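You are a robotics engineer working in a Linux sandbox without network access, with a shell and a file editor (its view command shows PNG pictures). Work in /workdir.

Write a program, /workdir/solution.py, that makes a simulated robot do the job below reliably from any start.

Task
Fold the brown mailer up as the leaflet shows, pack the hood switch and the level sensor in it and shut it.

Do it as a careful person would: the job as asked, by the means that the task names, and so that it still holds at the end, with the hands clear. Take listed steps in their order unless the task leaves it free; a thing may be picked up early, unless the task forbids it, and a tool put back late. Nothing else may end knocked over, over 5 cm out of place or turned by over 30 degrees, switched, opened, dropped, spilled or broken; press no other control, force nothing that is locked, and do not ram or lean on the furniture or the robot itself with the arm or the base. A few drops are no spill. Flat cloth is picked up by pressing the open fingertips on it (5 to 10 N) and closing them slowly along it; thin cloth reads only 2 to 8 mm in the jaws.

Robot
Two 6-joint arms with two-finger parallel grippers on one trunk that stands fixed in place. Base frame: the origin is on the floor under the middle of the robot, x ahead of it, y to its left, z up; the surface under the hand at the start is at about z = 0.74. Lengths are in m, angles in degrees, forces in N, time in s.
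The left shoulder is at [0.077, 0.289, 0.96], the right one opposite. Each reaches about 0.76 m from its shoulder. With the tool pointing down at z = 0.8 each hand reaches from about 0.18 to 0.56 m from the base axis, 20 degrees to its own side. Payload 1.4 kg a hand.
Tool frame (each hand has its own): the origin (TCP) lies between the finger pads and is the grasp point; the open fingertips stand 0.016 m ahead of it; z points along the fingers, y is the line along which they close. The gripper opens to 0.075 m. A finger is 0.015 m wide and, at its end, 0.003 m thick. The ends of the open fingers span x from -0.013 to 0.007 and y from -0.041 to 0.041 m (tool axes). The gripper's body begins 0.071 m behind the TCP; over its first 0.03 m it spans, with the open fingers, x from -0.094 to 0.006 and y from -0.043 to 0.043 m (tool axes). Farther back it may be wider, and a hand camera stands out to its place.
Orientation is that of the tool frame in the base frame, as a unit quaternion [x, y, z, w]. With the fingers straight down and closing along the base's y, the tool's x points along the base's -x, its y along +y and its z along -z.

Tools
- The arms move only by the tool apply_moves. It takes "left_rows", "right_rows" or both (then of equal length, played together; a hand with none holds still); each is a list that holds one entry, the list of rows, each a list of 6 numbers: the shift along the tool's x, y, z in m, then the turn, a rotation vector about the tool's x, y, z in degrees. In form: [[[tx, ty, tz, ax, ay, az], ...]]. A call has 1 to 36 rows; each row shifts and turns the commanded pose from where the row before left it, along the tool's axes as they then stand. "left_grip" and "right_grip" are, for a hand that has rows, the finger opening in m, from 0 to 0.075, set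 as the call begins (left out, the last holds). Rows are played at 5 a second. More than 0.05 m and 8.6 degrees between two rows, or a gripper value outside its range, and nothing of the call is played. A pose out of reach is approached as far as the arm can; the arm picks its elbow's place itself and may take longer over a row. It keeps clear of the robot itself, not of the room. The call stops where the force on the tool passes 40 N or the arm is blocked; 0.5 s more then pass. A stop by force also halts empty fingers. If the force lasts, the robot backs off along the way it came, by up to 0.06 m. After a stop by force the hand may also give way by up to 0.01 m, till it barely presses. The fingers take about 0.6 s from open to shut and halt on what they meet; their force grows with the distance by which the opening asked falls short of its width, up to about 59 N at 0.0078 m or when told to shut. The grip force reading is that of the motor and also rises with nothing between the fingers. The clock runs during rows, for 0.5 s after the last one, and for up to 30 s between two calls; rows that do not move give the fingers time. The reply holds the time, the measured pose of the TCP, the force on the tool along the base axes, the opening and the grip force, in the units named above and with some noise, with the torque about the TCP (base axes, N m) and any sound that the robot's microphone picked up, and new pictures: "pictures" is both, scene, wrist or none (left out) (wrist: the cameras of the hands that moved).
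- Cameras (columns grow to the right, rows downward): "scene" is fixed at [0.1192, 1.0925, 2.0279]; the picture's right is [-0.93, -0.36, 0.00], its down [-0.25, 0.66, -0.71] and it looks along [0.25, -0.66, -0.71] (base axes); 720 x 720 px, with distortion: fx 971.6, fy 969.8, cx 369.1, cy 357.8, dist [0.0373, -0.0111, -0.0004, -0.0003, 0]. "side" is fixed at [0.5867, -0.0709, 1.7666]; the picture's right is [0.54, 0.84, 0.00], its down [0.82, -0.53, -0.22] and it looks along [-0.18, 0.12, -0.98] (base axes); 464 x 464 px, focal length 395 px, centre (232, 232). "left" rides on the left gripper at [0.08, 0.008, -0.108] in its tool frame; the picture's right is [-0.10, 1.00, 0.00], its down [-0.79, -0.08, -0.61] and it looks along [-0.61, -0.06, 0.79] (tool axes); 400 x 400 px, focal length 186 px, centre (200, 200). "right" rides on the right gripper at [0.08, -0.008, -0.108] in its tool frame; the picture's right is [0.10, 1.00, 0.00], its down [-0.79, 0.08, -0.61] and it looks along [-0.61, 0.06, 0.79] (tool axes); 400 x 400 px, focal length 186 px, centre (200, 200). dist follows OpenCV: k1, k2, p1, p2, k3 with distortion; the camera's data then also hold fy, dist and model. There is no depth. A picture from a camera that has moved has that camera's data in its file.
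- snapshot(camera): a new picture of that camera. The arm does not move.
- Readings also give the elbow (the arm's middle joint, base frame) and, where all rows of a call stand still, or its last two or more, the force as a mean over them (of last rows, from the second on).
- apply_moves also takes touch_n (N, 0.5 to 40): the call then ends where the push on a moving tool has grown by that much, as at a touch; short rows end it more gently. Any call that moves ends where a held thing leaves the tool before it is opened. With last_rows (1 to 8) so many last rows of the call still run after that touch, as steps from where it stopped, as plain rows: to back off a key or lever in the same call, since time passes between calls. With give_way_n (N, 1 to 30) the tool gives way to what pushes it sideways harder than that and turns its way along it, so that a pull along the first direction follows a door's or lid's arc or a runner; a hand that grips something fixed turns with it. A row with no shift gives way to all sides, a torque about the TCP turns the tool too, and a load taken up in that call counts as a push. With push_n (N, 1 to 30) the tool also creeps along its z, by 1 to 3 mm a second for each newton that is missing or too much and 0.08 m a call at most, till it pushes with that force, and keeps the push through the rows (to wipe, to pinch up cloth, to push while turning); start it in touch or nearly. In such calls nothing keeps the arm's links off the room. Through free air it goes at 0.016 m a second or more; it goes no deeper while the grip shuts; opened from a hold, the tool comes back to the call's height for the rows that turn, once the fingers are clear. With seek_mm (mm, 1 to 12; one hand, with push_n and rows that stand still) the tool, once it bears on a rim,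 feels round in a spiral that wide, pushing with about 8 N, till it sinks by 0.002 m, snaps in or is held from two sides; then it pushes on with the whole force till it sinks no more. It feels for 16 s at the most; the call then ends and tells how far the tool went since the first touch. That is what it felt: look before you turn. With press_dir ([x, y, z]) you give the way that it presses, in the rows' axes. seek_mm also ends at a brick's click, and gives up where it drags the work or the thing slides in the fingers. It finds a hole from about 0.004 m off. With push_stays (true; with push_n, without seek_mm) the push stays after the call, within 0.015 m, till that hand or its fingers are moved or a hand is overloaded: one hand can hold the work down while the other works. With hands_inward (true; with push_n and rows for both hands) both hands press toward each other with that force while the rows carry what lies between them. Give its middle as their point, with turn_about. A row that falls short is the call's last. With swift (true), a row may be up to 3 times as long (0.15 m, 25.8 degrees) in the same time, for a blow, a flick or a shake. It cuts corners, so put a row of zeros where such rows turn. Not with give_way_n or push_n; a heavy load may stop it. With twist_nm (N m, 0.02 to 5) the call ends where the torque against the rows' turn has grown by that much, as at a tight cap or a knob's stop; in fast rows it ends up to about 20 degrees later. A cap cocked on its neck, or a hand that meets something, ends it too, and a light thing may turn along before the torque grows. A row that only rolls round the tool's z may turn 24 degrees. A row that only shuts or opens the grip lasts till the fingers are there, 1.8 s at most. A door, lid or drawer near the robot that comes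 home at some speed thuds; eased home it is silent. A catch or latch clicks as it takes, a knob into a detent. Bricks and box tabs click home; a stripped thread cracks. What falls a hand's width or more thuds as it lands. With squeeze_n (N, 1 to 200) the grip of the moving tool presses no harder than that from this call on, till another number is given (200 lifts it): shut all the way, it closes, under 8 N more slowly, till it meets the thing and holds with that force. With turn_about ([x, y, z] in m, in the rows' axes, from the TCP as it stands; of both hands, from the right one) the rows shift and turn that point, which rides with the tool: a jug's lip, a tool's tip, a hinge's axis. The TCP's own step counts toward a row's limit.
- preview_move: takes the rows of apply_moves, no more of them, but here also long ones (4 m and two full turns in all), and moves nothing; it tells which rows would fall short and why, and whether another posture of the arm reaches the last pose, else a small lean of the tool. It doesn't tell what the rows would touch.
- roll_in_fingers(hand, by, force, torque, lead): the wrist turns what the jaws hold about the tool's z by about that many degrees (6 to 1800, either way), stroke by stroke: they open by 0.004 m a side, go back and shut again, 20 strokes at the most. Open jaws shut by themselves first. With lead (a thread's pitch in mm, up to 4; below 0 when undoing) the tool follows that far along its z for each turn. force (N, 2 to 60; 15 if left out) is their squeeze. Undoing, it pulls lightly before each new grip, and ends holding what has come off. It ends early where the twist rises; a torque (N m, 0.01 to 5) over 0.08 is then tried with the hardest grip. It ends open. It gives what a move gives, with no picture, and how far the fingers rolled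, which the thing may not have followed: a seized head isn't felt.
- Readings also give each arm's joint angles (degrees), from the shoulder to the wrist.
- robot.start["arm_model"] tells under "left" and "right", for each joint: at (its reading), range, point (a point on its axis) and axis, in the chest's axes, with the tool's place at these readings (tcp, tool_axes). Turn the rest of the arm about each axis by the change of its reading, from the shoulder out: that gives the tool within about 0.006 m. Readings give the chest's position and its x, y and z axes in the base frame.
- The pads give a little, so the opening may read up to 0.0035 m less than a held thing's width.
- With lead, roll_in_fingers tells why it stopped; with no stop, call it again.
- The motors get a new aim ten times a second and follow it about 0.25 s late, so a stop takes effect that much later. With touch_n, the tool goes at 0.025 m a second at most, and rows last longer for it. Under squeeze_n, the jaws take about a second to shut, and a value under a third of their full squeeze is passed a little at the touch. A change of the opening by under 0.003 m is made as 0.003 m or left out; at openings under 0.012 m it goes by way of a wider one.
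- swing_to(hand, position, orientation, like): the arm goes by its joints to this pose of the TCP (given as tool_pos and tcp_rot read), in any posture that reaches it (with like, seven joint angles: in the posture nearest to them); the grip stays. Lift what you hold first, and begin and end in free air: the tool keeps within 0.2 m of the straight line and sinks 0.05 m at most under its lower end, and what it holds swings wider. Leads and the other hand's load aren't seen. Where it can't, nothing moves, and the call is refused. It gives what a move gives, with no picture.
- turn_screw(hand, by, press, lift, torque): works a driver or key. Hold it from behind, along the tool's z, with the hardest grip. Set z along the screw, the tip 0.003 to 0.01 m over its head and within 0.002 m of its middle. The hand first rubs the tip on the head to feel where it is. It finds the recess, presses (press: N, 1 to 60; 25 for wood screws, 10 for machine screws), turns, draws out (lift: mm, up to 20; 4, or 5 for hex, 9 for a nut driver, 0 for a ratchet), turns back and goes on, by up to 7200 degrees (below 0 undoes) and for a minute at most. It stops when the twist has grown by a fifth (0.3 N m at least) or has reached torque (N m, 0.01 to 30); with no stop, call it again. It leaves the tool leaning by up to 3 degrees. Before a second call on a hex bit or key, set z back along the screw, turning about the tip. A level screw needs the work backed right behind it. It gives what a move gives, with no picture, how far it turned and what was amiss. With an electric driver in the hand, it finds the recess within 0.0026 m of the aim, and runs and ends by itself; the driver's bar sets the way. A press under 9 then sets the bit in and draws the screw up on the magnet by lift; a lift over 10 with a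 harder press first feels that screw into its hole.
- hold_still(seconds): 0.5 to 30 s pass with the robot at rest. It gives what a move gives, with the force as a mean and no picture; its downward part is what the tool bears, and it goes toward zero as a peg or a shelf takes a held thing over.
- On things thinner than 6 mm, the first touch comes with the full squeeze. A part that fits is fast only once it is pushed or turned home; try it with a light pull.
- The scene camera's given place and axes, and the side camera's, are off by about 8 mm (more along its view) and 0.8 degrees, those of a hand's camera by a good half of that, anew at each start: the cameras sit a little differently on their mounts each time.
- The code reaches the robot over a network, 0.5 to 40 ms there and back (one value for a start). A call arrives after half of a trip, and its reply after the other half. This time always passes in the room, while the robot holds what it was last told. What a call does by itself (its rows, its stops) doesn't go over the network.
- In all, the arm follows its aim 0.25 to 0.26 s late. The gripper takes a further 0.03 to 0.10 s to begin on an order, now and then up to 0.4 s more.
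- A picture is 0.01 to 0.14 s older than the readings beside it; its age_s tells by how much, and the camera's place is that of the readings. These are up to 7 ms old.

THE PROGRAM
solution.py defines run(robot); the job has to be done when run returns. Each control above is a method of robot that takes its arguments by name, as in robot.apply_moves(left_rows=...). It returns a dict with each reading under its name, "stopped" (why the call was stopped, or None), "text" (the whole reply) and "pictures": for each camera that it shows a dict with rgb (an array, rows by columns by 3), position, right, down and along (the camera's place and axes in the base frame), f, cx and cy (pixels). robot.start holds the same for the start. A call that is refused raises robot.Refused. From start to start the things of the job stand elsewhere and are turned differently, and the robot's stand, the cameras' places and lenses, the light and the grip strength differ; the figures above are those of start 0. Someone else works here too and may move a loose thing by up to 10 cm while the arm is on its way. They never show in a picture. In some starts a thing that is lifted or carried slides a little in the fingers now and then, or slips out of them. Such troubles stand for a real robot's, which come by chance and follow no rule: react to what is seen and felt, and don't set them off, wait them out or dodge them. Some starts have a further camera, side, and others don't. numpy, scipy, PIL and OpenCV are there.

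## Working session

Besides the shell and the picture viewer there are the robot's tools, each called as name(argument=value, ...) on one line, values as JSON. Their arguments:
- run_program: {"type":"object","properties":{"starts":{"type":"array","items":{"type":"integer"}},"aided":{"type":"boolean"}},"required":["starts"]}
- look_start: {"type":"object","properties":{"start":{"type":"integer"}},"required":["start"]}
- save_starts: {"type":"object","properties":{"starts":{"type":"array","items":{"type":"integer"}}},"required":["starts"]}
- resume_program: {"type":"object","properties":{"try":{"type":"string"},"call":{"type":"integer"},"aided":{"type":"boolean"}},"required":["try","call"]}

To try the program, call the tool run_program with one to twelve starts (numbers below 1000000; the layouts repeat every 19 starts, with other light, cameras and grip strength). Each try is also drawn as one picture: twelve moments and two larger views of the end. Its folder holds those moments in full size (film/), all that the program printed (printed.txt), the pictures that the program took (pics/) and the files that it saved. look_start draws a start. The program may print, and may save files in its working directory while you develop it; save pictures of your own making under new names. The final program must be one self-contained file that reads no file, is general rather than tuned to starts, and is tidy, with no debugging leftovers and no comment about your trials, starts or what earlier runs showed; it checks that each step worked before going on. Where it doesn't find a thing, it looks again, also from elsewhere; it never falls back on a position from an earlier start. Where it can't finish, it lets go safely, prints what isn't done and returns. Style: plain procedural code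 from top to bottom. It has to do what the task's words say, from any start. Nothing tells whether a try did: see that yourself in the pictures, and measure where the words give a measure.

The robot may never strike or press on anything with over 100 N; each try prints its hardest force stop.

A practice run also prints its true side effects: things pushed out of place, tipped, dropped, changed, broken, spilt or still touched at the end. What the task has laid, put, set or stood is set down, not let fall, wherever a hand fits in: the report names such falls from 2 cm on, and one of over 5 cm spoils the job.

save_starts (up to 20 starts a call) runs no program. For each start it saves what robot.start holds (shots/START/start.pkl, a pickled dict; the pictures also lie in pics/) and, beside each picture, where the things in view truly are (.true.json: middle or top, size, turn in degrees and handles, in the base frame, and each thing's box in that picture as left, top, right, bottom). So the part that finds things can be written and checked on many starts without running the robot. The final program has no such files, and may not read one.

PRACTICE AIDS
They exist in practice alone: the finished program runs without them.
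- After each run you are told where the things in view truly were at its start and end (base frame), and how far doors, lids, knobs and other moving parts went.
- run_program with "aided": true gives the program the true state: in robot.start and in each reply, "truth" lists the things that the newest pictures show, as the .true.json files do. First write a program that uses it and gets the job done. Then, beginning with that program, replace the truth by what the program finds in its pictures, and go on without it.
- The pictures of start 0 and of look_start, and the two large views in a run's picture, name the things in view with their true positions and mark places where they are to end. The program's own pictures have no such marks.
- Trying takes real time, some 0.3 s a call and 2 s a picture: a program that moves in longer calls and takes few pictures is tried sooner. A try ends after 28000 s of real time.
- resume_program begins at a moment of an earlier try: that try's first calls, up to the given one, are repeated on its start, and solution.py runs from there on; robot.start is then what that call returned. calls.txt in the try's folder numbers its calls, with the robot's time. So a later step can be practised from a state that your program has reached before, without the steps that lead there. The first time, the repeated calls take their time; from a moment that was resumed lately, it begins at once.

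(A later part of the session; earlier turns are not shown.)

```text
truly, parts that move: brown mailer left inner wall turns from 90 (shut) to 0 (open) degrees: -0 at the start, -0 to 112.2 on the way, 85.2 at the end; brown mailer left wall top turns from 90 (shut) to 0 (open) degrees: -0 at the start, -0 to 98.9 on the way, 94 at the end; brown mailer left front ear turns from 90 (shut) to 0 (open) degrees: -0 at the start, -29.1 to 151.5 on the way, 89.4 at the end; brown mailer left outer wall turns from 90 (shut) to 0 (open) degrees: -0 at the start, -0 to 90.5 on the way, 89.5 at the end; brown mailer left back ear turns from 90 (shut) to 0 (open) degrees: 0 at the start, -27 to 172 on the way, 89.5 at the end; brown mailer front wall turns from 90 (shut) to 0 (open) degrees: 0 at the start, 0 to 92.9 on the way, 89.2 at the end; brown mailer back wall turns from 90 (shut) to 0 (open) degrees: -0 at the start, -0 to 147.5 on the way, 91.2 at the end; brown mailer left lid wing turns from 90 (shut) to 0 (open) degrees: 0 at the start, -35 to 165.9 on the way, 89.7 at the end
trying again, since the right hand has missed the top of the side wall
trying again, since the left hand has missed the top of the side wall
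trying again, since the left hand has missed the top of the side wall
trying again, since the left hand has missed the top of the side wall
The mailer is folded, packed and shut.

start 147: the program ran to its end; ended at 924 s after 631 calls; force stops 0; side effects: none; picture: runs/126_start147/film.png
truly, at the start (base frame, m): brown mailer middle [0.397, 0.078, 0.741], turned -122.0 degrees; hood switch middle [0.502, 0.39, 0.748], turned -83.0 degrees; brown mailer inside top [0.4, 0.076, 0.743], turned -122.0 degrees; level sensor middle [0.457, -0.229, 0.748], turned -83.0 degrees; brown mailer right inner wall middle [0.304, -0.072, 0.741], turned to -0.0 degrees (shut 90.0, open 0.0); brown mailer right wall top middle [0.32, -0.047, 0.741], turned to -0.0 degrees (shut 90.0, open 0.0); brown mailer right outer wall middle [0.336, -0.02, 0.741], turned to -0.0 degrees (shut 90.0, open 0.0); brown mailer right front ear middle [0.277, 0.028, 0.741], turned to -0.0 degrees (shut 90.0, open 0.0); brown mailer right back ear middle [0.405, -0.051, 0.741], turned to 0.0 degrees (shut 90.0, open 0.0); brown mailer front wall middle [0.332, 0.118, 0.741], turned to 0.0 degrees (shut 90.0, open 0.0); brown mailer right lid wing middle [0.475, -0.084, 0.741], turned to 0.0 degrees (shut 90.0, open 0.0); brown mailer back wall middle [0.462, 0.038, 0.741], turned to -0.0 degrees (shut 90.0, open 0.0); brown mailer lid middle [0.526, -0.001, 0.741], turned to -0.0 degrees (shut 90.0, open 0.0); brown mailer left front ear middle [0.389, 0.208, 0.741], turned to -0.0 degrees (shut 90.0, open 0.0); brown mailer left outer wall middle [0.458, 0.177, 0.741], turned to -0.0 degrees (shut 90.0, open 0.0); brown mailer left back ear middle [0.517, 0.129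, 0.741], turned to 0.0 degrees (shut 90.0, open 0.0)
truly, at the end (base frame, m): brown mailer middle [0.396, -0.029, 0.741], turned -76.0 degrees; hood switch middle [0.392, 0.007, 0.751], turned 14.0 degrees; level sensor middle [0.396, -0.058, 0.751], turned -15.0 degrees; brown mailer right wall top middle [0.417, -0.112, 0.796], turned to 94.2 degrees (shut 90.0, open 0.0); brown mailer left wall top middle [0.375, 0.054, 0.796], turned to 93.9 degrees (shut 90.0, open 0.0); brown mailer right outer wall middle [0.418, -0.115, 0.769], turned to 89.5 degrees (shut 90.0, open 0.0); brown mailer right front ear middle [0.39, -0.118, 0.768], turned to 89.4 degrees (shut 90.0, open 0.0); brown mailer left outer wall middle [0.375, 0.057, 0.769], turned to 89.5 degrees (shut 90.0, open 0.0); brown mailer right lid wing middle [0.416, -0.103, 0.774], turned to 90.4 degrees (shut 90.0, open 0.0); brown mailer right inner wall middle [0.416, -0.108, 0.769], turned to 85.0 degrees (shut 90.0, open 0.0); brown mailer left front ear middle [0.348, 0.047, 0.768], turned to 89.4 degrees (shut 90.0, open 0.0); brown mailer left lid wing middle [0.378, 0.046, 0.774], turned to 89.1 degrees (shut 90.0, open 0.0); brown mailer left inner wall middle [0.376, 0.05, 0.769], turned to 85.4 degrees (shut 90.0, open 0.0); brown mailer right back ear middle [0.443, -0.105, 0.767], turned to 89.7 degrees (shut 90.0, open 0.0); brown mailer left back ear middle [0.402, 0.06, 0.767], turned to 89.4 degrees (shut 90.0, open 0.0); brown mailer lid middle [0.397, -0.029, 0.794], turned to 91.5 degrees (shut 90.0, open 0.0)
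truly, parts that move: brown mailer right inner wall turns from 90 (shut) to 0 (open) degrees: -0 at the start, -0 to 112.1 on the way, 85 at the end; brown mailer right wall top turns from 90 (shut) to 0 (open) degrees: -0 at the start, -0 to 99 on the way, 94.2 at the end; brown mailer right outer wall turns from 90 (shut) to 0 (open) degrees: -0 at the start, -0 to 90.5 on the way, 89.5 at the end; brown mailer right front ear turns from 90 (shut) to 0 (open) degrees: -0 at the start, -28.7 to 152.2 on the way, 89.4 at the end; brown mailer right back ear turns from 90 (shut) to 0 (open) degrees: 0 at the start, -26.5 to 172 on the way, 89.7 at the end; brown mailer front wall turns from 90 (shut) to 0 (open) degrees: 0 at the start, 0 to 92.9 on the way, 89.2 at the end; brown mailer right lid wing turns from 90 (shut) to 0 (open) degrees: 0 at the start, -32.3 to 164.1 on the way, 90.4 at the end; brown mailer back wall turns from 90 (shut) to 0 (open) degrees: -0 at the start, -0 to 146.9 on the way, 91.2 at the end
trying again, since the left hand has missed the top of the side wall
trying again, since the left hand has missed the top of the side wall
trying again, since the right hand has missed the top of the side wall
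The mailer is folded, packed and shut.

start 148: the program ran to its end; ended at 588 s after 411 calls; force stops 0; side effects: none; picture: runs/126_start148/film.png
truly, at the start (base frame, m): brown mailer middle [0.297, -0.065, 0.741], turned -112.0 degrees; hood switch middle [0.437, 0.271, 0.748], turned -98.0 degrees; brown mailer inside top [0.301, -0.067, 0.743], turned -112.0 degrees; level sensor middle [0.29, -0.327, 0.748], turned -116.0 degrees; brown mailer right back ear middle [0.326, -0.192, 0.741], turned to 0.0 degrees (shut 90.0, open 0.0); brown mailer right lid wing middle [0.4, -0.213, 0.741], turned to 0.0 degrees (shut 90.0, open 0.0); brown mailer back wall middle [0.368, -0.095, 0.741], turned to -0.0 degrees (shut 90.0, open 0.0); brown mailer right outer wall middle [0.253, -0.173, 0.741], turned to -0.0 degrees (shut 90.0, open 0.0); brown mailer lid middle [0.437, -0.123, 0.741], turned to -0.0 degrees (shut 90.0, open 0.0); brown mailer left inner wall middle [0.365, 0.098, 0.741], turned to -0.0 degrees (shut 90.0, open 0.0); brown mailer right wall top middle [0.241, -0.201, 0.741], turned to -0.0 degrees (shut 90.0, open 0.0); brown mailer left wall top middle [0.353, 0.07, 0.741], turned to -0.0 degrees (shut 90.0, open 0.0); brown mailer left front ear middle [0.268, 0.061, 0.741], turned to -0.0 degrees (shut 90.0, open 0.0); brown mailer left outer wall middle [0.341, 0.042, 0.741], turned to -0.0 degrees (shut 90.0, open 0.0); brown mailer right inner wall middle [0.23, -0.229, 0.741], turned to -0.0 degrees (shut 90.0, open 0.0); brown mailer tuck flap middle [0.503, -0.15, 0.741], turned to -0.0 degrees (shut 90.0, open 0.0)
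truly, at the end (base frame, m): brown mailer middle [0.402, 0.084, 0.741], turned -82.0 degrees; hood switch middle [0.455, 0.443, 0.748], turned -171.0 degrees; brown mailer inside top [0.406, 0.084, 0.743], turned -82.0 degrees; level sensor middle [0.41, -0.452, 0.748], turned -151.0 degrees; brown mailer left lid wing middle [0.438, 0.186, 0.844], turned to -6.8 degrees (shut 90.0, open 0.0); brown mailer right wall top middle [0.414, -0.001, 0.796], turned to 93.9 degrees (shut 90.0, open 0.0); brown mailer right front ear middle [0.386, -0.005, 0.768], turned to 89.6 degrees (shut 90.0, open 0.0); brown mailer right outer wall middle [0.414, -0.004, 0.769], turned to 89.5 degrees (shut 90.0, open 0.0); brown mailer right inner wall middle [0.413, 0.003, 0.769], turned to 85.3 degrees (shut 90.0, open 0.0); brown mailer left back ear middle [0.418, 0.169, 0.767], turned to 96.8 degrees (shut 90.0, open 0.0); brown mailer right lid wing middle [0.463, -0.006, 0.844], turned to -0.6 degrees (shut 90.0, open 0.0); brown mailer left wall top middle [0.382, 0.229, 0.742], turned to 0.9 degrees (shut 90.0, open 0.0); brown mailer left inner wall middle [0.378, 0.259, 0.743], turned to 0.7 degrees (shut 90.0, open 0.0); brown mailer left outer wall middle [0.387, 0.199, 0.742], turned to 0.4 degrees (shut 90.0, open 0.0); brown mailer right back ear middle [0.441, 0.003, 0.767], turned to 90.0 degrees (shut 90.0, open 0.0); brown mailer left front ear middle [0.362, 0.165, 0.768], turned to 86.4 degrees (shut 90.0, open 0.0)
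truly, parts that move: brown mailer right back ear turns from 90 (shut) to 0 (open) degrees: 0 at the start, -27.1 to 172 on the way, 90 at the end; brown mailer right lid wing turns from 90 (shut) to 0 (open) degrees: 0 at the start, -0.7 to 0.4 on the way, -0.6 at the end; brown mailer back wall turns from 90 (shut) to 0 (open) degrees: -0 at the start, -0 to 146.5 on the way, 91.2 at the end; brown mailer right outer wall turns from 90 (shut) to 0 (open) degrees: -0 at the start, -0 to 90.5 on the way, 89.5 at the end; brown mailer lid turns from 90 (shut) to 0 (open) degrees: -0 at the start, -5 to 4.7 on the way, 0 at the end; brown mailer left inner wall turns from 90 (shut) to 0 (open) degrees: -0 at the start, -0 to 0.8 on the way, 0.7 at the end; brown mailer right wall top turns from 90 (shut) to 0 (open) degrees: -0 at the start, -0 to 98.3 on the way, 93.9 at the end; brown mailer left wall top turns from 90 (shut) to 0 (open) degrees: -0 at the start, -0 to 1.1 on the way, 0.9 at the end
trying again, since the right hand has missed the top of the side wall
trying again, since the right hand has missed the top of the side wall
trying again, since the right hand has missed the top of the side wall
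trying again, since the right hand has missed the top of the side wall
Not done: folding the mailer, packing the hood switch, packing the level sensor, shutting the mailer, since the right hand has missed the top of the side wall.

start 150: the program ran to its end; ended at 900 s after 596 calls; force stops 0; side effects: none; picture: runs/126_start150/film.png
truly, at the start (base frame, m): brown mailer middle [0.246, 0.059, 0.741], turned -80.0 degrees; hood switch middle [0.269, 0.34, 0.748], turned -92.0 degrees; brown mailer inside top [0.25, 0.059, 0.743], turned -80.0 degrees; level sensor middle [0.395, -0.221, 0.748], turned -101.0 degrees; brown mailer right outer wall middle [0.266, -0.056, 0.741], turned to -0.0 degrees (shut 90.0, open 0.0); brown mailer right wall top middle [0.271, -0.086, 0.741], turned to -0.0 degrees (shut 90.0, open 0.0); brown mailer right inner wall middle [0.277, -0.116, 0.741], turned to -0.0 degrees (shut 90.0, open 0.0); brown mailer right front ear middle [0.19, -0.059, 0.741], turned to -0.0 degrees (shut 90.0, open 0.0); brown mailer right back ear middle [0.338, -0.033, 0.741], turned to 0.0 degrees (shut 90.0, open 0.0); brown mailer left back ear middle [0.302, 0.176, 0.741], turned to 0.0 degrees (shut 90.0, open 0.0); brown mailer left lid wing middle [0.379, 0.18, 0.741], turned to 0.0 degrees (shut 90.0, open 0.0); brown mailer front wall middle [0.171, 0.045, 0.741], turned to 0.0 degrees (shut 90.0, open 0.0); brown mailer left inner wall middle [0.216, 0.233, 0.741], turned to -0.0 degrees (shut 90.0, open 0.0); brown mailer left wall top middle [0.221, 0.203, 0.741], turned to -0.0 degrees (shut 90.0, open 0.0); brown mailer left outer wall middle [0.226, 0.173, 0.741], turned to -0.0 degrees (shut 90.0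, open 0.0); brown mailer back wall middle [0.322, 0.072, 0.741], turned to -0.0 degrees (shut 90.0, open 0.0)
truly, at the end (base frame, m): brown mailer middle [0.389, -0.051, 0.741], turned -105.0 degrees; hood switch middle [0.391, -0.019, 0.751], turned 168.0 degrees; level sensor middle [0.375, -0.076, 0.751], turned -44.0 degrees; brown mailer left wall top middle [0.41, 0.031, 0.796], turned to 92.6 degrees (shut 90.0, open 0.0); brown mailer right wall top middle [0.367, -0.134, 0.796], turned to 91.7 degrees (shut 90.0, open 0.0); brown mailer left outer wall middle [0.411, 0.034, 0.769], turned to 89.5 degrees (shut 90.0, open 0.0); brown mailer right outer wall middle [0.366, -0.137, 0.769], turned to 89.5 degrees (shut 90.0, open 0.0); brown mailer left front ear middle [0.383, 0.038, 0.768], turned to 89.4 degrees (shut 90.0, open 0.0); brown mailer left lid wing middle [0.409, 0.023, 0.775], turned to 89.4 degrees (shut 90.0, open 0.0); brown mailer right front ear middle [0.34, -0.127, 0.768], turned to 89.4 degrees (shut 90.0, open 0.0); brown mailer right lid wing middle [0.37, -0.126, 0.774], turned to 90.1 degrees (shut 90.0, open 0.0); brown mailer left inner wall middle [0.409, 0.027, 0.77], turned to 86.7 degrees (shut 90.0, open 0.0); brown mailer right inner wall middle [0.368, -0.13, 0.77], turned to 87.6 degrees (shut 90.0, open 0.0); brown mailer left back ear middle [0.437, 0.024, 0.767], turned to 90.0 degrees (shut 90.0, open 0.0); brown mailer lid middle [0.389, -0.052, 0.794], turned to 91.4 degrees (shut 90.0, open 0.0); mailer leaflet middle [0.616, 0.159, 0.873], turned -70.0 degrees
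truly, parts that move: brown mailer right outer wall turns from 90 (shut) to 0 (open) degrees: -0 at the start, -0 to 90.5 on the way, 89.5 at the end; brown mailer right wall top turns from 90 (shut) to 0 (open) degrees: -0 at the start, -0 to 98.2 on the way, 91.7 at the end; brown mailer right inner wall turns from 90 (shut) to 0 (open) degrees: -0 at the start, -0 to 106 on the way, 87.6 at the end; brown mailer right front ear turns from 90 (shut) to 0 (open) degrees: -0 at the start, -26.6 to 159.9 on the way, 89.4 at the end; brown mailer right back ear turns from 90 (shut) to 0 (open) degrees: 0 at the start, -28.7 to 172 on the way, 89.4 at the end; brown mailer left back ear turns from 90 (shut) to 0 (open) degrees: 0 at the start, -27 to 172 on the way, 90 at the end; brown mailer left lid wing turns from 90 (shut) to 0 (open) degrees: 0 at the start, -28.8 to 163.5 on the way, 89.4 at the end; brown mailer front wall turns from 90 (shut) to 0 (open) degrees: 0 at the start, 0 to 92.9 on the way, 89.2 at the end
trying again, since the left hand has missed the top of the side wall
trying again, since the left hand has missed the top of the side wall
The mailer is folded, packed and shut.

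start 151: the program ran to its end; ended at 908 s after 590 calls; force stops 0; side effects: none; picture: runs/126_start151/film.png
truly, at the start (base frame, m): brown mailer middle [0.273, -0.097, 0.741], turned -49.0 degrees; hood switch middle [0.312, 0.273, 0.748], turned -56.0 degrees; brown mailer inside top [0.276, -0.095, 0.743], turned -49.0 degrees; level sensor middle [0.406, -0.36, 0.748], turned -89.0 degrees; brown mailer left back ear middle [0.261, 0.032, 0.741], turned to 0.0 degrees (shut 90.0, open 0.0); brown mailer left lid wing middle [0.325, 0.075, 0.741], turned to 0.0 degrees (shut 90.0, open 0.0); brown mailer left outer wall middle [0.197, -0.009, 0.741], turned to -0.0 degrees (shut 90.0, open 0.0); brown mailer back wall middle [0.331, -0.047, 0.741], turned to -0.0 degrees (shut 90.0, open 0.0); brown mailer left wall top middle [0.177, 0.014, 0.741], turned to -0.0 degrees (shut 90.0, open 0.0); brown mailer right front ear middle [0.286, -0.227, 0.741], turned to -0.0 degrees (shut 90.0, open 0.0); brown mailer left inner wall middle [0.158, 0.037, 0.741], turned to -0.0 degrees (shut 90.0, open 0.0); brown mailer lid middle [0.388, 0.002, 0.741], turned to -0.0 degrees (shut 90.0, open 0.0); brown mailer right wall top middle [0.369, -0.208, 0.741], turned to -0.0 degrees (shut 90.0, open 0.0); brown mailer right outer wall middle [0.349, -0.185, 0.741], turned to -0.0 degrees (shut 90.0, open 0.0); brown mailer right inner wall middle [0.389, -0.231, 0.741], turned to -0.0 degrees (shut 90.0, open 0.0); brown mailer left front ear middle [0.147, -0.066, 0.741], turned to -0.0 degrees (shut 90.0, open 0.0)
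truly, at the end (base frame, m): brown mailer middle [0.395, 0.036, 0.741], turned -104.0 degrees; hood switch middle [0.406, 0.07, 0.751], turned -15.0 degrees; brown mailer inside top [0.399, 0.035, 0.743], turned -104.0 degrees; level sensor middle [0.379, 0.008, 0.751], turned -41.0 degrees; brown mailer right wall top middle [0.374, -0.047, 0.796], turned to 93.7 degrees (shut 90.0, open 0.0); brown mailer left wall top middle [0.416, 0.118, 0.796], turned to 92.9 degrees (shut 90.0, open 0.0); brown mailer right outer wall middle [0.373, -0.05, 0.769], turned to 89.5 degrees (shut 90.0, open 0.0); brown mailer right front ear middle [0.346, -0.04, 0.768], turned to 89.4 degrees (shut 90.0, open 0.0); brown mailer right lid wing middle [0.377, -0.039, 0.774], turned to 89.9 degrees (shut 90.0, open 0.0); brown mailer right inner wall middle [0.375, -0.043, 0.769], turned to 85.6 degrees (shut 90.0, open 0.0); brown mailer left outer wall middle [0.417, 0.122, 0.769], turned to 89.5 degrees (shut 90.0, open 0.0); brown mailer left lid wing middle [0.415, 0.11, 0.774], turned to 89.8 degrees (shut 90.0, open 0.0); brown mailer left front ear middle [0.388, 0.125, 0.768], turned to 89.4 degrees (shut 90.0, open 0.0); brown mailer left inner wall middle [0.415, 0.115, 0.769], turned to 86.4 degrees (shut 90.0, open 0.0); brown mailer right back ear middle [0.4, -0.053, 0.767], turned to 89.4 degrees (shut 90.0, open 0.0); brown mailer left back ear middle [0.442, 0.112, 0.767], turned to 89.5 degrees (shut 90.0, open 0.0)
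truly, parts that move: brown mailer left back ear turns from 90 (shut) to 0 (open) degrees: 0 at the start, -27.3 to 172 on the way, 89.5 at the end; brown mailer left lid wing turns from 90 (shut) to 0 (open) degrees: 0 at the start, -33.8 to 166.8 on the way, 89.8 at the end; brown mailer left outer wall turns from 90 (shut) to 0 (open) degrees: -0 at the start, -0 to 90.5 on the way, 89.5 at the end; brown mailer back wall turns from 90 (shut) to 0 (open) degrees: -0 at the start, -0 to 147.3 on the way, 91.2 at the end; brown mailer left wall top turns from 90 (shut) to 0 (open) degrees: -0 at the start, -0 to 98.8 on the way, 92.9 at the end; brown mailer right front ear turns from 90 (shut) to 0 (open) degrees: -0 at the start, -27.3 to 162.5 on the way, 89.4 at the end; brown mailer left inner wall turns from 90 (shut) to 0 (open) degrees: -0 at the start, -0 to 99.9 on the way, 86.4 at the end; brown mailer lid turns from 90 (shut) to 0 (open) degrees: -0 at the start, -1.7 to 91.5 on the way, 91.5 at the end
trying again, since the right hand has missed the top of the side wall
The mailer is folded, packed and shut.
```

```bash
cd /workdir && cat src/65_sides.py && ls runs | tail -15
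```

```text
# ---------------------------------------------------------------- the ears and the side walls

def ear_pusher(hand, wall, a):
    """The fingertips on the outer face of an ear that is folded so far, and the way that they push."""
    B = panel('%s %s ear' % (hand, wall), {wall: min(S.angles[wall], 89), '%s %s ear' % (hand, wall): a})
    if wall == 'front':
        p = [-0.063, SIDE[hand] * 0.121, -0.003]
        stance = [np.interp(a, [0, 60, 110, 165], angles)
                  for angles in ((245, 215, 210, 210), (35, 22, 15, -3), (28, 39, 45, 45))]
    else:
        p = [np.interp(a, [60, 140], [0.072, 0.066]), SIDE[hand] * 0.117, -0.003]
        stance = 225, np.interp(a, [0, 110], [7, 40]), 48
    return poke(hand, tf(B, p), *stance), B[:3, 2]


def side_pose(hand, v, z, outward, forward=38, width=0.0):
    """The tip of the inner finger at that distance from the middle and that height."""
    R = turn(X, -SIDE[hand] * outward) @ turn(Y, -forward) @ DOWN
    return tool_at(np.array([-0.003, SIDE[hand] * v, z]), R, TIP - Y * SIDE[hand] * width / 2)


def deep_pose(hand, z, width, forward=52):
    """The jaws astride the side wall near the back, the outer finger on the wall."""
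    return pose(X * 0.036) @ side_pose(hand, 0.0902 - width, z, 0, forward, width)


def side_work(hand):
    return (holding('left') + holding('right')
            + [(hand, ear_pusher(hand, wall, a)[0]) for wall in ('front', 'back') for a in (-36, 60, 110, 165)]
            + [(hand, side_pose(hand, *place)) for place in ((0.22, 0.007, 60, 15), (0.133, 0.08, 43))]
            + [(hand, deep_pose(hand, 0.01, 0.01))])


def push_ear(hand, wall, top=165):
    """Pushes the ear inward, nearly flat against its wall, so that it stays at a right angle."""
    name = '%s %s ear' % (hand, wall)
    first = S.angles[name]

    def pushing(a, share=1):
        G, way = ear_pusher(hand, wall, a)
        return push(G, way * share * np.clip(0.2 * (a - first), 0, 2.2))

    G = ear_pusher(hand, wall, first - 25)[0]
    off = unit(Y * SIDE[hand] + Z * (wall == 'front' or first > 30))
    travel(hand, pose(off * 0.05 + Z * 0.05) @ G, width=0)
    go(hand, pose(off * 0.035) @ G, G, step=0.015, rest=0)
    go(hand, *map(pushing, np.linspace(first - 15, top, 15)), step=0.007, rest=10)
    G = ear_pusher(hand, wall, 75)[0]
    go(hand, *[pushing(a, (a - 85) / (top - 85)) for a in np.linspace(top, 85, 5)[1:]], G, drawn_back(G, 0.08),
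       step=0.02, rest=0)
    S.angles[name] = 92


def fold_ears(hand):
    steady(hand, 'lid', side_work(hand))
    for wall in ('front', 'back'):
        name = '%s %s ear' % (hand, wall)
        if S.angles[name] < 75:
            push_ear(hand, wall)
            look(hand, changed=[name])
            expect(name, 75)


def catch_side(hand):
    """Stands up again a side wall that is creased but has sprung open."""
    def outside(v, z, outward):
        return side_pose(hand, v, z, outward, 38, -0.056)

    travel(hand, outside(0.21, 0.07, 50), width=0.056)
    go(hand, *[outside(v, z, 50) for v, z in ((0.2, 0.016), (0.14, 0.016), (0.115, 0.024))],
       push(outside(0.091, 0.034, 45), -3 * Y * SIDE[hand]))
    go(hand, push(outside(0.091, 0.036, 0), -2 * Y * SIDE[hand] - 2 * Z), step=0.008, rest=0)


def bear_down(holder, force, off=0):
    """The side wall's top only goes down between the others while the back wall leans out a very little."""
    return lid_borne(holder, force, 89 if 'back' in S.fixed else 87 + off)


def get_under_side(hand):
    """The other hand lifts the mailer and sets the side wall down on this hand's fingertips."""
    holder, out = OTHER[hand], Y * SIDE[hand]
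    H, G = lid_grasp(holder, S.angles['back'] - 4), side_pose(hand, 0.177, 0.008, 60, 15)
    go(holder, H, pose(Z * 0.028) @ about(H[:3, 3], X, 4 * SIDE[hand]) @ H, step=0.01)
    travel(hand, pose(out * 0.05 + Z * 0.05) @ G, width=0)
    go(hand, pose(out * 0.04 + Z * 0.002) @ G, G, step=0.015)
    go(holder, H, bear_down(holder, 3), bear_down(holder, 18), step=0.01)
    S.angles.update({name: max(S.angles[name], a) for name, a in zip(side_hinges(hand), (7, 4, 4))})
    look()
    if sum(S.angles[name] for name in side_hinges(hand)) < 5:
        raise Trouble('the %s side wall does not lie on the fingertips' % hand)


def roll_side(hand):
    """Raises the side wall and creases its top flat onto the ears, so that its spring will drive the tab down."""
    for angles, width in (((15, 30, 45), 0), ((65, 78, 90), 0.052)):
        go(hand, *[side_push(hand, *([0.0882, MID] + 0.09 * cs(a)), np.interp(a, [20, 90], [60, 30]),
                             np.interp(a, [10, 60], [15, 38]), width, 1, a) for a in angles], rest=0, width=width)
    go(hand, *[side_push(hand, *([0.085, 0.057] + radius * cs(a)), max(0, 60 - a / 3), 38, 0.052, 3, min(175, a))
               for a, radius in ((105, 0.032), (125, 0.028), (150, 0.023), (180, 0.023), (212, 0.032))],
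       step=0.008, rest=0)


def close_side(hand):
    """Closes the jaws low down on the doubled wall, so that its tab slides over the base to the slot."""
    for width, z, force in ((0.038, 0.024, 1.5), (0.029, 0.017, 1.5), (0.019, 0.014, 0), (0.003, 0.014, 0)):
        go(hand, push(deep_pose(hand, z, max(width, 0.009), 44), -force * Z), step=0.008, rest=3, width=width)
        if tf(local(hand), TIP)[2] > z + 0.022:
            raise Trouble('the %s side wall does not roll over' % hand)


def press_front(hand, top=95):
    """Pushes the front wall inward with the fingertips, so that it comes to rest more upright."""
    first = S.angles['front']

    def pushing(a, force):
        B = panel('front', {'front': a})
        return push(poke(hand, tf(B, [-0.092, SIDE[hand] * 0.045, -0.003]), 100, np.interp(a, [80, 150], [38, 25]), 22),
                    force * (B[:3, 2] - 0.3 * Z))

    G = pushing(first - 25, 0)[0]
    travel(hand, drawn_back(G, 0.07), width=0)
    go(hand, G, step=0.015, rest=0)
    go(hand, pushing(first, 0), pushing(top, 6.5), step=0.006, rest=0)
    wait(6)
    go(hand, pushing(85, 0), G, drawn_back(G, 0.07), rest=0)
    S.angles['front'] = 87


def side_push(hand, v, z, outward, forward, width, force, a=180):
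    """The same with a push; its angle is counted from upward toward the middle."""
    return push(side_pose(hand, v, z, outward, forward, width), turn(X, SIDE[hand] * a) @ Z * force,
                np.array([-0.003, SIDE[hand] * v, z]))


def lock_side(hand, clicks):
    """The jaws loosely keep the tab over its slot while the palm presses on the wall's top until the tab clicks."""
    holder, G = OTHER[hand], deep_pose(hand, 0.013, 0.0095)
    go(hand, pose(Z * 0.006) @ G, step=0.004, rest=4, width=0.014)
    for width, off in ((0.0094, 0), (0.0088, 0), (0.0102, 0), (0.0094, -3), (0.0094, 2.5)):
        if off:
            go(holder, bear_down(holder, 12, off), step=0.004)
        grip(hand, width, 4)
        home = S.clicks > clicks
        for force in (10, 16, 21, 26):
            go(hand, push(G, -force * Z, tf(G, PALM)), step=0.003, rest=2)
            if S.reply[hand + '_contact_force'][2] > (18 if home else 28):
                break
        go(hand, local(hand))
        go(hand, pose(Z * 0.006) @ G, step=0.004, rest=4, width=0.014)
        if S.clicks > clicks:
            break
    go(holder, lid_borne(holder, 10, 90), step=0.004, rest=0)
    let_go(hand, 0.026)
    go(hand, side_pose(hand, 0.086, 0.07, 0), step=0.02, rest=0)


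def side_hinges(hand):
    return [hand + ' outer', hand + ' top', hand + ' inner']


def fold_side(hand):
    holder, (outer, top, inner) = OTHER[hand], side_hinges(hand)
    clicks, stood = S.clicks, S.angles[outer] > 80 and S.angles[top] > 70
    steady(hand, 'lid', side_work(hand))
    if S.angles['front'] < 84:
        press_front(hand)
        look(hand, changed=['front'])
    if S.angles[top] + S.angles[inner] < 40:
        get_under_side(hand)
        roll_side(hand)
    else:
        go(holder, bear_down(holder, 18))
        catch_side(hand)
    S.angles.update({outer: 90, top: 90, inner: 90})
    close_side(hand)
    lock_side(hand, clicks)
    look(hand, changed=[top])
    expect(outer, 80)
    if S.clicks == clicks and not stood:
        raise Trouble('the tab of the %s side wall has not clicked' % hand)
    locked = {outer: 89.5, top: 90.5, inner: 89, hand + ' front ear': 89.5, hand + ' back ear': 89.5,
              'front': 89.5, 'back': 91}
    S.angles.update(locked)
    S.fixed.update(locked)


def seat_tab(hand):
    """The tab clicks as it enters its slot; this presses it right home."""
    steady(hand, 'lid', side_work(hand))
    hold_edge(hand, side_pose(hand, 0.0865, 0.0565, 40))
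    release(hand)
124_start136
124_start142
125_start142
126_start133
126_start136
126_start139
126_start142
126_start144
126_start145
126_start146
126_start147
126_start148
126_start149
126_start150
126_start151
```

```bash
cd /workdir && cat src/75_lid.py src/90_run.py
```

```text
# ---------------------------------------------------------------- the lid

def flap_grasp(hand, name, a):
    u, v, outward = (0.214, 0.025, 38) if name == 'tuck' else (0.15, 0.094, 55)
    return panel_at(name, a) @ tool_at(np.array([u, SIDE[hand] * v, MID]), over_lid(hand, outward), TIP * Z)


def astride(hand, name, beyond, inside, width):
    """The open jaws over a flap's hinge, the front fingertip so far beyond it and inside the lid; and that tip."""
    tuck = name == 'tuck'
    R = over_lid(hand, 38 if tuck else 74)
    tip = finger(R, Z, width, 0.004 * tuck)
    hinge = HINGES[name][0] + (Y * SIDE[hand] * 0.03 if tuck else X * 0.15)
    return panel('lid', S.angles) @ tool_at(hinge + PANELS[name][1] * beyond + Z * inside, R, tip), tip


def on_flap(hand, name, a, radius, width=0.046):
    """The front fingertip on the outer face of a flap that is folded so far."""
    c, s = cs(a)
    return astride(hand, name, radius * c + 0.0015 * s, radius * s - 0.0045 * max(c, 0), width)


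def above(hand, forward):
    """Tool axes that close along the mailer's x and lean to the hand's own side and so far toward the front."""
    return turn(Y, -forward) @ facing(lean((Y * SIDE[hand], 38)), X, Y * SIDE[hand])


def on_top(hand, name, u, forward, width, **angles):
    """The rear fingertip on the lid or the front one on the tuck flap; and that tip."""
    R = above(hand, forward)
    tip = finger(R, X if name == 'lid' else -X, width, 0.006)
    return tool_at(tf(panel(name, {**S.angles, **angles}), [u, -SIDE[hand] * 0.012, 0]), R, tip), tip


def on_tuck(hand, lid, tuck, width):
    """From 49 degrees on, the tool turns with the lid."""
    return on_top(hand, 'tuck', 0.234, max(0, lid - 49), width, lid=lid, tuck=tuck)


def on_lid(hand, a):
    return on_top(hand, 'lid', 0.18, 0, 0.075, lid=a)


def flap_work(hand, name):
    return [(hand, flap_grasp(hand, name, a)) for a in (0, 55)] + [
        (hand, on_flap(hand, name, a, 0.04)[0]) for a in (0, 170)]


def first_flaps_work(hand):
    return flap_work(hand, 'tuck') + flap_work(hand, hand + ' wing') + holding(OTHER[hand]) + holding_side(hand)


def lid_work(hand):
    return holding_edge(OTHER[hand]) + [(hand, on_lid(hand, -10)[0]), (hand, on_tuck(hand, 66, 109, 0.044)[0])]


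def last_flaps_work(hand):
    return flap_work(hand, hand + ' wing') + holding_side(OTHER[hand]) + lid_work(hand)


def crack(hand, name):
    """Takes the flap by its faces and bends it through the first stiffness of its crease."""
    first = S.angles[name]
    if first > 15:
        return
    G = flap_grasp(hand, name, first)
    torque = panel('lid', S.angles)[:3, :3] @ HINGES[name][1] * (0.18 if name == 'tuck' else 0.1)
    travel(hand, pose(Y * SIDE[hand] * 0.04) @ drawn_back(G, 0.07), drawn_back(G, 0.055), width=0.04)
    go(hand, G, step=0.015)
    pinch(hand, name)
    go(hand, *[push(flap_grasp(hand, name, a), 0 * Z, torque=torque) for a in np.linspace(first, 55, 10)[1:]], angle=8)
    go(hand, *[flap_grasp(hand, name, a) for a in (47, 38, 30)], angle=8.4, rest=0)
    let_go(hand, 0.025, 1)
    go(hand, drawn_back(flap_grasp(hand, name, 30), 0.06), step=0.025, rest=0)
    S.angles[name] = 25
    look(hand, changed=[name])
    expect(name, 15)


def sweep(hand, name, radius, last, force):
    """Folds the flap past a right angle with the front fingertip."""
    first, width = S.angles[name], 0.056
    travel(hand, *[on_flap(hand, name, first - a, 0.068, width)[0] for a in (0, 18)], width=width)
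    go(hand, *[on_flap(hand, name, first - a, radius, width)[0] for a in (22, 3)], step=0.008)
    stroke(hand, name, lambda a: on_flap(hand, name, a, radius, width), last, force)


def stroke(hand, name, place, last, force):
    """Bends a panel with a fingertip that pushes harder where it falls behind and never strains toward the edge."""
    first, extra, nearer = S.angles[name], 0, 0
    for a in np.arange(last, first + 8, -12)[::-1]:
        (G, tip), R = place(a), panel_at(name, a)[:3, :3]
        way, outward, point = R[:, 2], R @ PANELS[name][1], tf(G, tip)
        wrench = push(G, way * (force * min(1, (a - first) / 30) + extra), point)[1]
        go(hand, (pose(-outward * nearer) @ G, wrench), step=0.008)
        lag = point - tf(local(hand), tip)
        extra += 0.6 * way @ lag / (way @ compliance(hand, tip) @ way)
        nearer = 0.7 * abs(outward @ lag)


def fold_tuck(hand):
    """The tuck flap is creased only a little: its spring is what keeps the lid shut."""
    if S.angles['tuck'] > 45:
        return
    steady(hand, 'lid', first_flaps_work(hand))
    crack(hand, 'tuck')
    sweep(hand, 'tuck', 0.039, 105, 3.5)
    G = astride(hand, 'tuck', 0.06, 0.025, 0.056)[0]
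    go(hand, *[on_flap(hand, 'tuck', a, 0.036, 0.056)[0] for a in (90, 60)], G, pose(Y * SIDE[hand] * 0.13) @ G,
       step=0.02, rest=0)
    S.angles['tuck'] = 62
    look(hand, changed=['tuck'])
    expect('tuck', 45)


def fold_wing(hand):
    """Sweeps the wing in and nips it nearly flat against the lid, so that it stays at a right angle."""
    name = hand + ' wing'
    if S.angles[name] > 85:
        return
    if S.angles[OTHER[hand] + ' wing'] < 15:
        steady(hand, 'lid', first_flaps_work(hand))
    else:
        steady(hand, 'side', last_flaps_work(hand))
    crack(hand, name)
    sweep(hand, name, 0.032, 116, 2.2)
    for deep, width, force in ((0.02, 0.034, 1.5), (0.023, 0.025, 1.1), (0.025, 0.016, 0.7), (0.025, 0.011, 0)):
        G, tip = astride(hand, name, -deep, width - 0.003, width)
        go(hand, push(G, -Y * SIDE[hand] * force, tf(G, tip)), step=0.008, width=width)
    wait(0.5)
    go(hand, *[astride(hand, name, *place)[0]
               for place in ((-0.022, 0.03, 0.04), (-0.01, 0.05, 0.062), (0.035, 0.05, 0.062))], rest=0, width=0.062)
    S.angles[name] = 90
    look(hand, changed=[name])
    expect(name, 85)


def open_lid(hand):
    """The back of the shut fingers scoops up the tuck flap's edge and bends the lid upright again."""
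    hinge = tf(panel('back', S.angles), HINGES['lid'][0])
    way = [tool_at(hinge + turn(Y, -a) @ Z * radius, above(hand, 30))
           for a, radius in [(65, 0.19), (82, 0.15)] + [(a, 0.116) for a in np.linspace(80, -16, 7)]]
    travel(hand, pose(Y * SIDE[hand] * 0.14) @ way[0], *way[:2], width=0)
    go(hand, *way[2:])
    go(hand, way[-3], pose(Z * 0.05) @ way[-3], step=0.02, rest=0)
    S.angles['lid'] = 0


def crease_lid(hand):
    """Bends the lid half way down."""
    G = on_lid(hand, S.angles['lid'] - 10)[0]
    travel(hand, pose(Y * SIDE[hand] * 0.1 + Z * 0.08) @ G, pose(Z * 0.06) @ G, width=0.075)
    go(hand, G, step=0.015)
    stroke(hand, 'lid', lambda a: on_lid(hand, a), 48, 2.2)
    G = on_lid(hand, 28)[0]
    go(hand, G, pose(Z * 0.06) @ G, step=0.02, rest=0)
    S.angles['lid'] = 22


def fold_under(hand):
    """The front fingertip presses the tuck flap in, which brings the lid a little lower too."""
    first = S.angles['lid']
    G = on_tuck(hand, first, 30, 0.07)[0]
    travel(hand, pose(Y * SIDE[hand] * 0.1 + Z * 0.06) @ G, pose(Z * 0.04) @ G, width=0.07)
    go(hand, G, rest=0)
    for lid, tuck, width in ((first, 55, 0.07), (first + 7, 70, 0.07), (first / 2 + 26, 85, 0.06), (42, 98, 0.05)):
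        G, tip = on_tuck(hand, lid, tuck, width)
        go(hand, push(G, tuck_force(lid, tuck), tf(G, tip)), step=0.006, width=width)


def tuck_force(lid, tuck):
    return turn(Y, -lid - tuck) @ -X * 0.04 * (tuck - 55)


def lead_in(hand):
    """The jaws hold the lid and the tuck flap as a wedge, and turn that till the flap is behind the front wall."""
    offset, lid = np.zeros(3), 45
    for steps in range(14):
        tuck = min(113, 64 + lid)
        G, tip = on_tuck(hand, lid, tuck, 0.044)
        front = push(G, tuck_force(lid, tuck), tf(G, tip))[1]
        rear = push(G, panel_at('lid', lid)[:3, 2] * min(1.6, 0.2 * (lid - 45)), tf(G, tip * [1, -1, 1]))[1]
        go(hand, (pose(offset) @ G, front + rear), step=0.005, rest=2, width=0.044)
        reached, behind = tf(local(hand), tip * np.array([[1, 1, 1], [1, -1, 1]]))
        if reached[2] < 0.0635 and tf(inv(panel_at('lid', 67.5)), behind)[2] > min(0, 9 - steps) / 1000:
            return
        lag = (tf(G, tip) - reached) * (X + Z)
        offset += 0.6 * lag
        if np.linalg.norm(offset) > 0.025:
            break
        if lag[0] < 0.0025:
            lid = min(69.5, lid + 3.5)
    raise Trouble('a flap has caught on a wall')


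def press_home(hand):
    """The front finger lets the tuck flap go, and the rear one presses the lid shut."""
    for a, forward, width, force in ((71, 8, 0.048, 4), (78, 0, 0.06, 5), (90, -8, 0.06, 6), (90, -8, 0.06, 14)):
        G, tip = on_top(hand, 'lid', 0.157, forward, width, lid=a)
        go(hand, push(G, panel_at('lid', a)[:3, 2] * force, tf(G, tip)), step=0.005, rest=2, width=width)
    wait(5)
    go(hand, G, pose(Z * 0.01) @ G, pose(Z * 0.06) @ G)


def shut_lid(hand):
    if S.angles['lid'] > 80:
        return
    if any(S.holds.values()):
        release(OTHER[hand])
        look(*HANDS)
    if S.angles['lid'] < 15:
        fetch(lid_work(hand))
    hold_edge(OTHER[hand], edge_grasp(OTHER[hand]))
    if S.angles['lid'] > 30:
        open_lid(hand)
    if S.angles['lid'] < 15:
        crease_lid(hand)
    look(hand, changed=['lid'])
    fold_under(hand)
    lead_in(hand)
    press_home(hand)
    release(OTHER[hand])
    S.angles.update(lid=90, tuck=90)
    wait(4)
    look(*HANDS, changed=['lid'])
    expect('lid', 80)
# ---------------------------------------------------------------- the job

def back_off(hand):
    """Sets down or lets go of whatever the hand has, and draws the hand clear."""
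    T = tool(hand)
    if S.holds[hand] == 'part':
        S.holds[hand] = None
        move({hand: [pose(Z * (TABLE + 0.006 - tf(T, TIP)[2])) @ T]}, 0.012, rest=1)
    if S.holds[hand]:
        release(hand)
    else:
        T = tool(hand)
        move({hand: [T]})
        let_go(hand, opening(hand) + 0.02)
        if T[2, 3] < TABLE + 0.2:
            move({hand: [pose(Z * 0.01) @ drawn_back(T, 0.035), pose(Z * 0.06) @ drawn_back(T, 0.05)]}, 0.02)
    restate(hand)


def clear_hands():
    for hand in sorted(HANDS, key=lambda hand: S.holds[hand] in ('lid', 'side', 'edge')):
        for way_out in (back_off, back_off, park):
            try:
                way_out(hand)
                break
            except Trouble as trouble:
                print('the %s hand is hindered: %s' % (hand, trouble))


def insist(step, *what, hinges=()):
    """Does a step; if that fails, the hands back off, look how the mailer and these hinges stand, and try again."""
    for tries_left in (4, 3, 2, 1, 0):
        try:
            if tries_left < 4 and step is not survey:
                S.angles['base'] = 0
                look(*HANDS, changed=2 * list(hinges))
            return step(*what)
        except Trouble as trouble:
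            if not tries_left:
                raise
            print('trying again, since', trouble)
            clear_hands()


def fold_mailer():
    for name in PARTS:
        insist(set_aside, name)
    first = insist(lay_out)
    insist(raise_back, first, hinges=['back', first + ' back ear'])
    insist(raise_front, first, hinges=['back', 'front', first + ' front ear'])
    for hand in (first, OTHER[first]):
        insist(fold_ears, hand, hinges=[hand + ' front ear', hand + ' back ear'])
    for hand in (OTHER[first], first):
        insist(fold_side, hand, hinges=[hand + ' top'])
        insist(seat_tab, hand)


def shut_mailer():
    first = OTHER[nearer_hand(S.M[:3, 3])]
    insist(fold_tuck, first, hinges=['lid', 'tuck'])
    for hand in (first, OTHER[first]):
        insist(fold_wing, hand, hinges=['lid', hand + ' wing'])
    insist(shut_lid, OTHER[first], hinges=['lid', 'tuck'])


def run(robot):
    begin(robot)
    undone = ['folding the mailer'] + ['packing the ' + name for name in PARTS] + ['shutting the mailer']
    try:
        insist(survey)
        fold_mailer()
        undone.pop(0)
        S.packed = np.zeros(0)
        for name in PARTS:
            insist(pack, name)
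            undone.pop(0)
        shut_mailer()
        print('The mailer is folded, packed and shut.')
    except Trouble as trouble:
        clear_hands()
        print('Not done: %s, since %s.' % (', '.join(undone), trouble))
```

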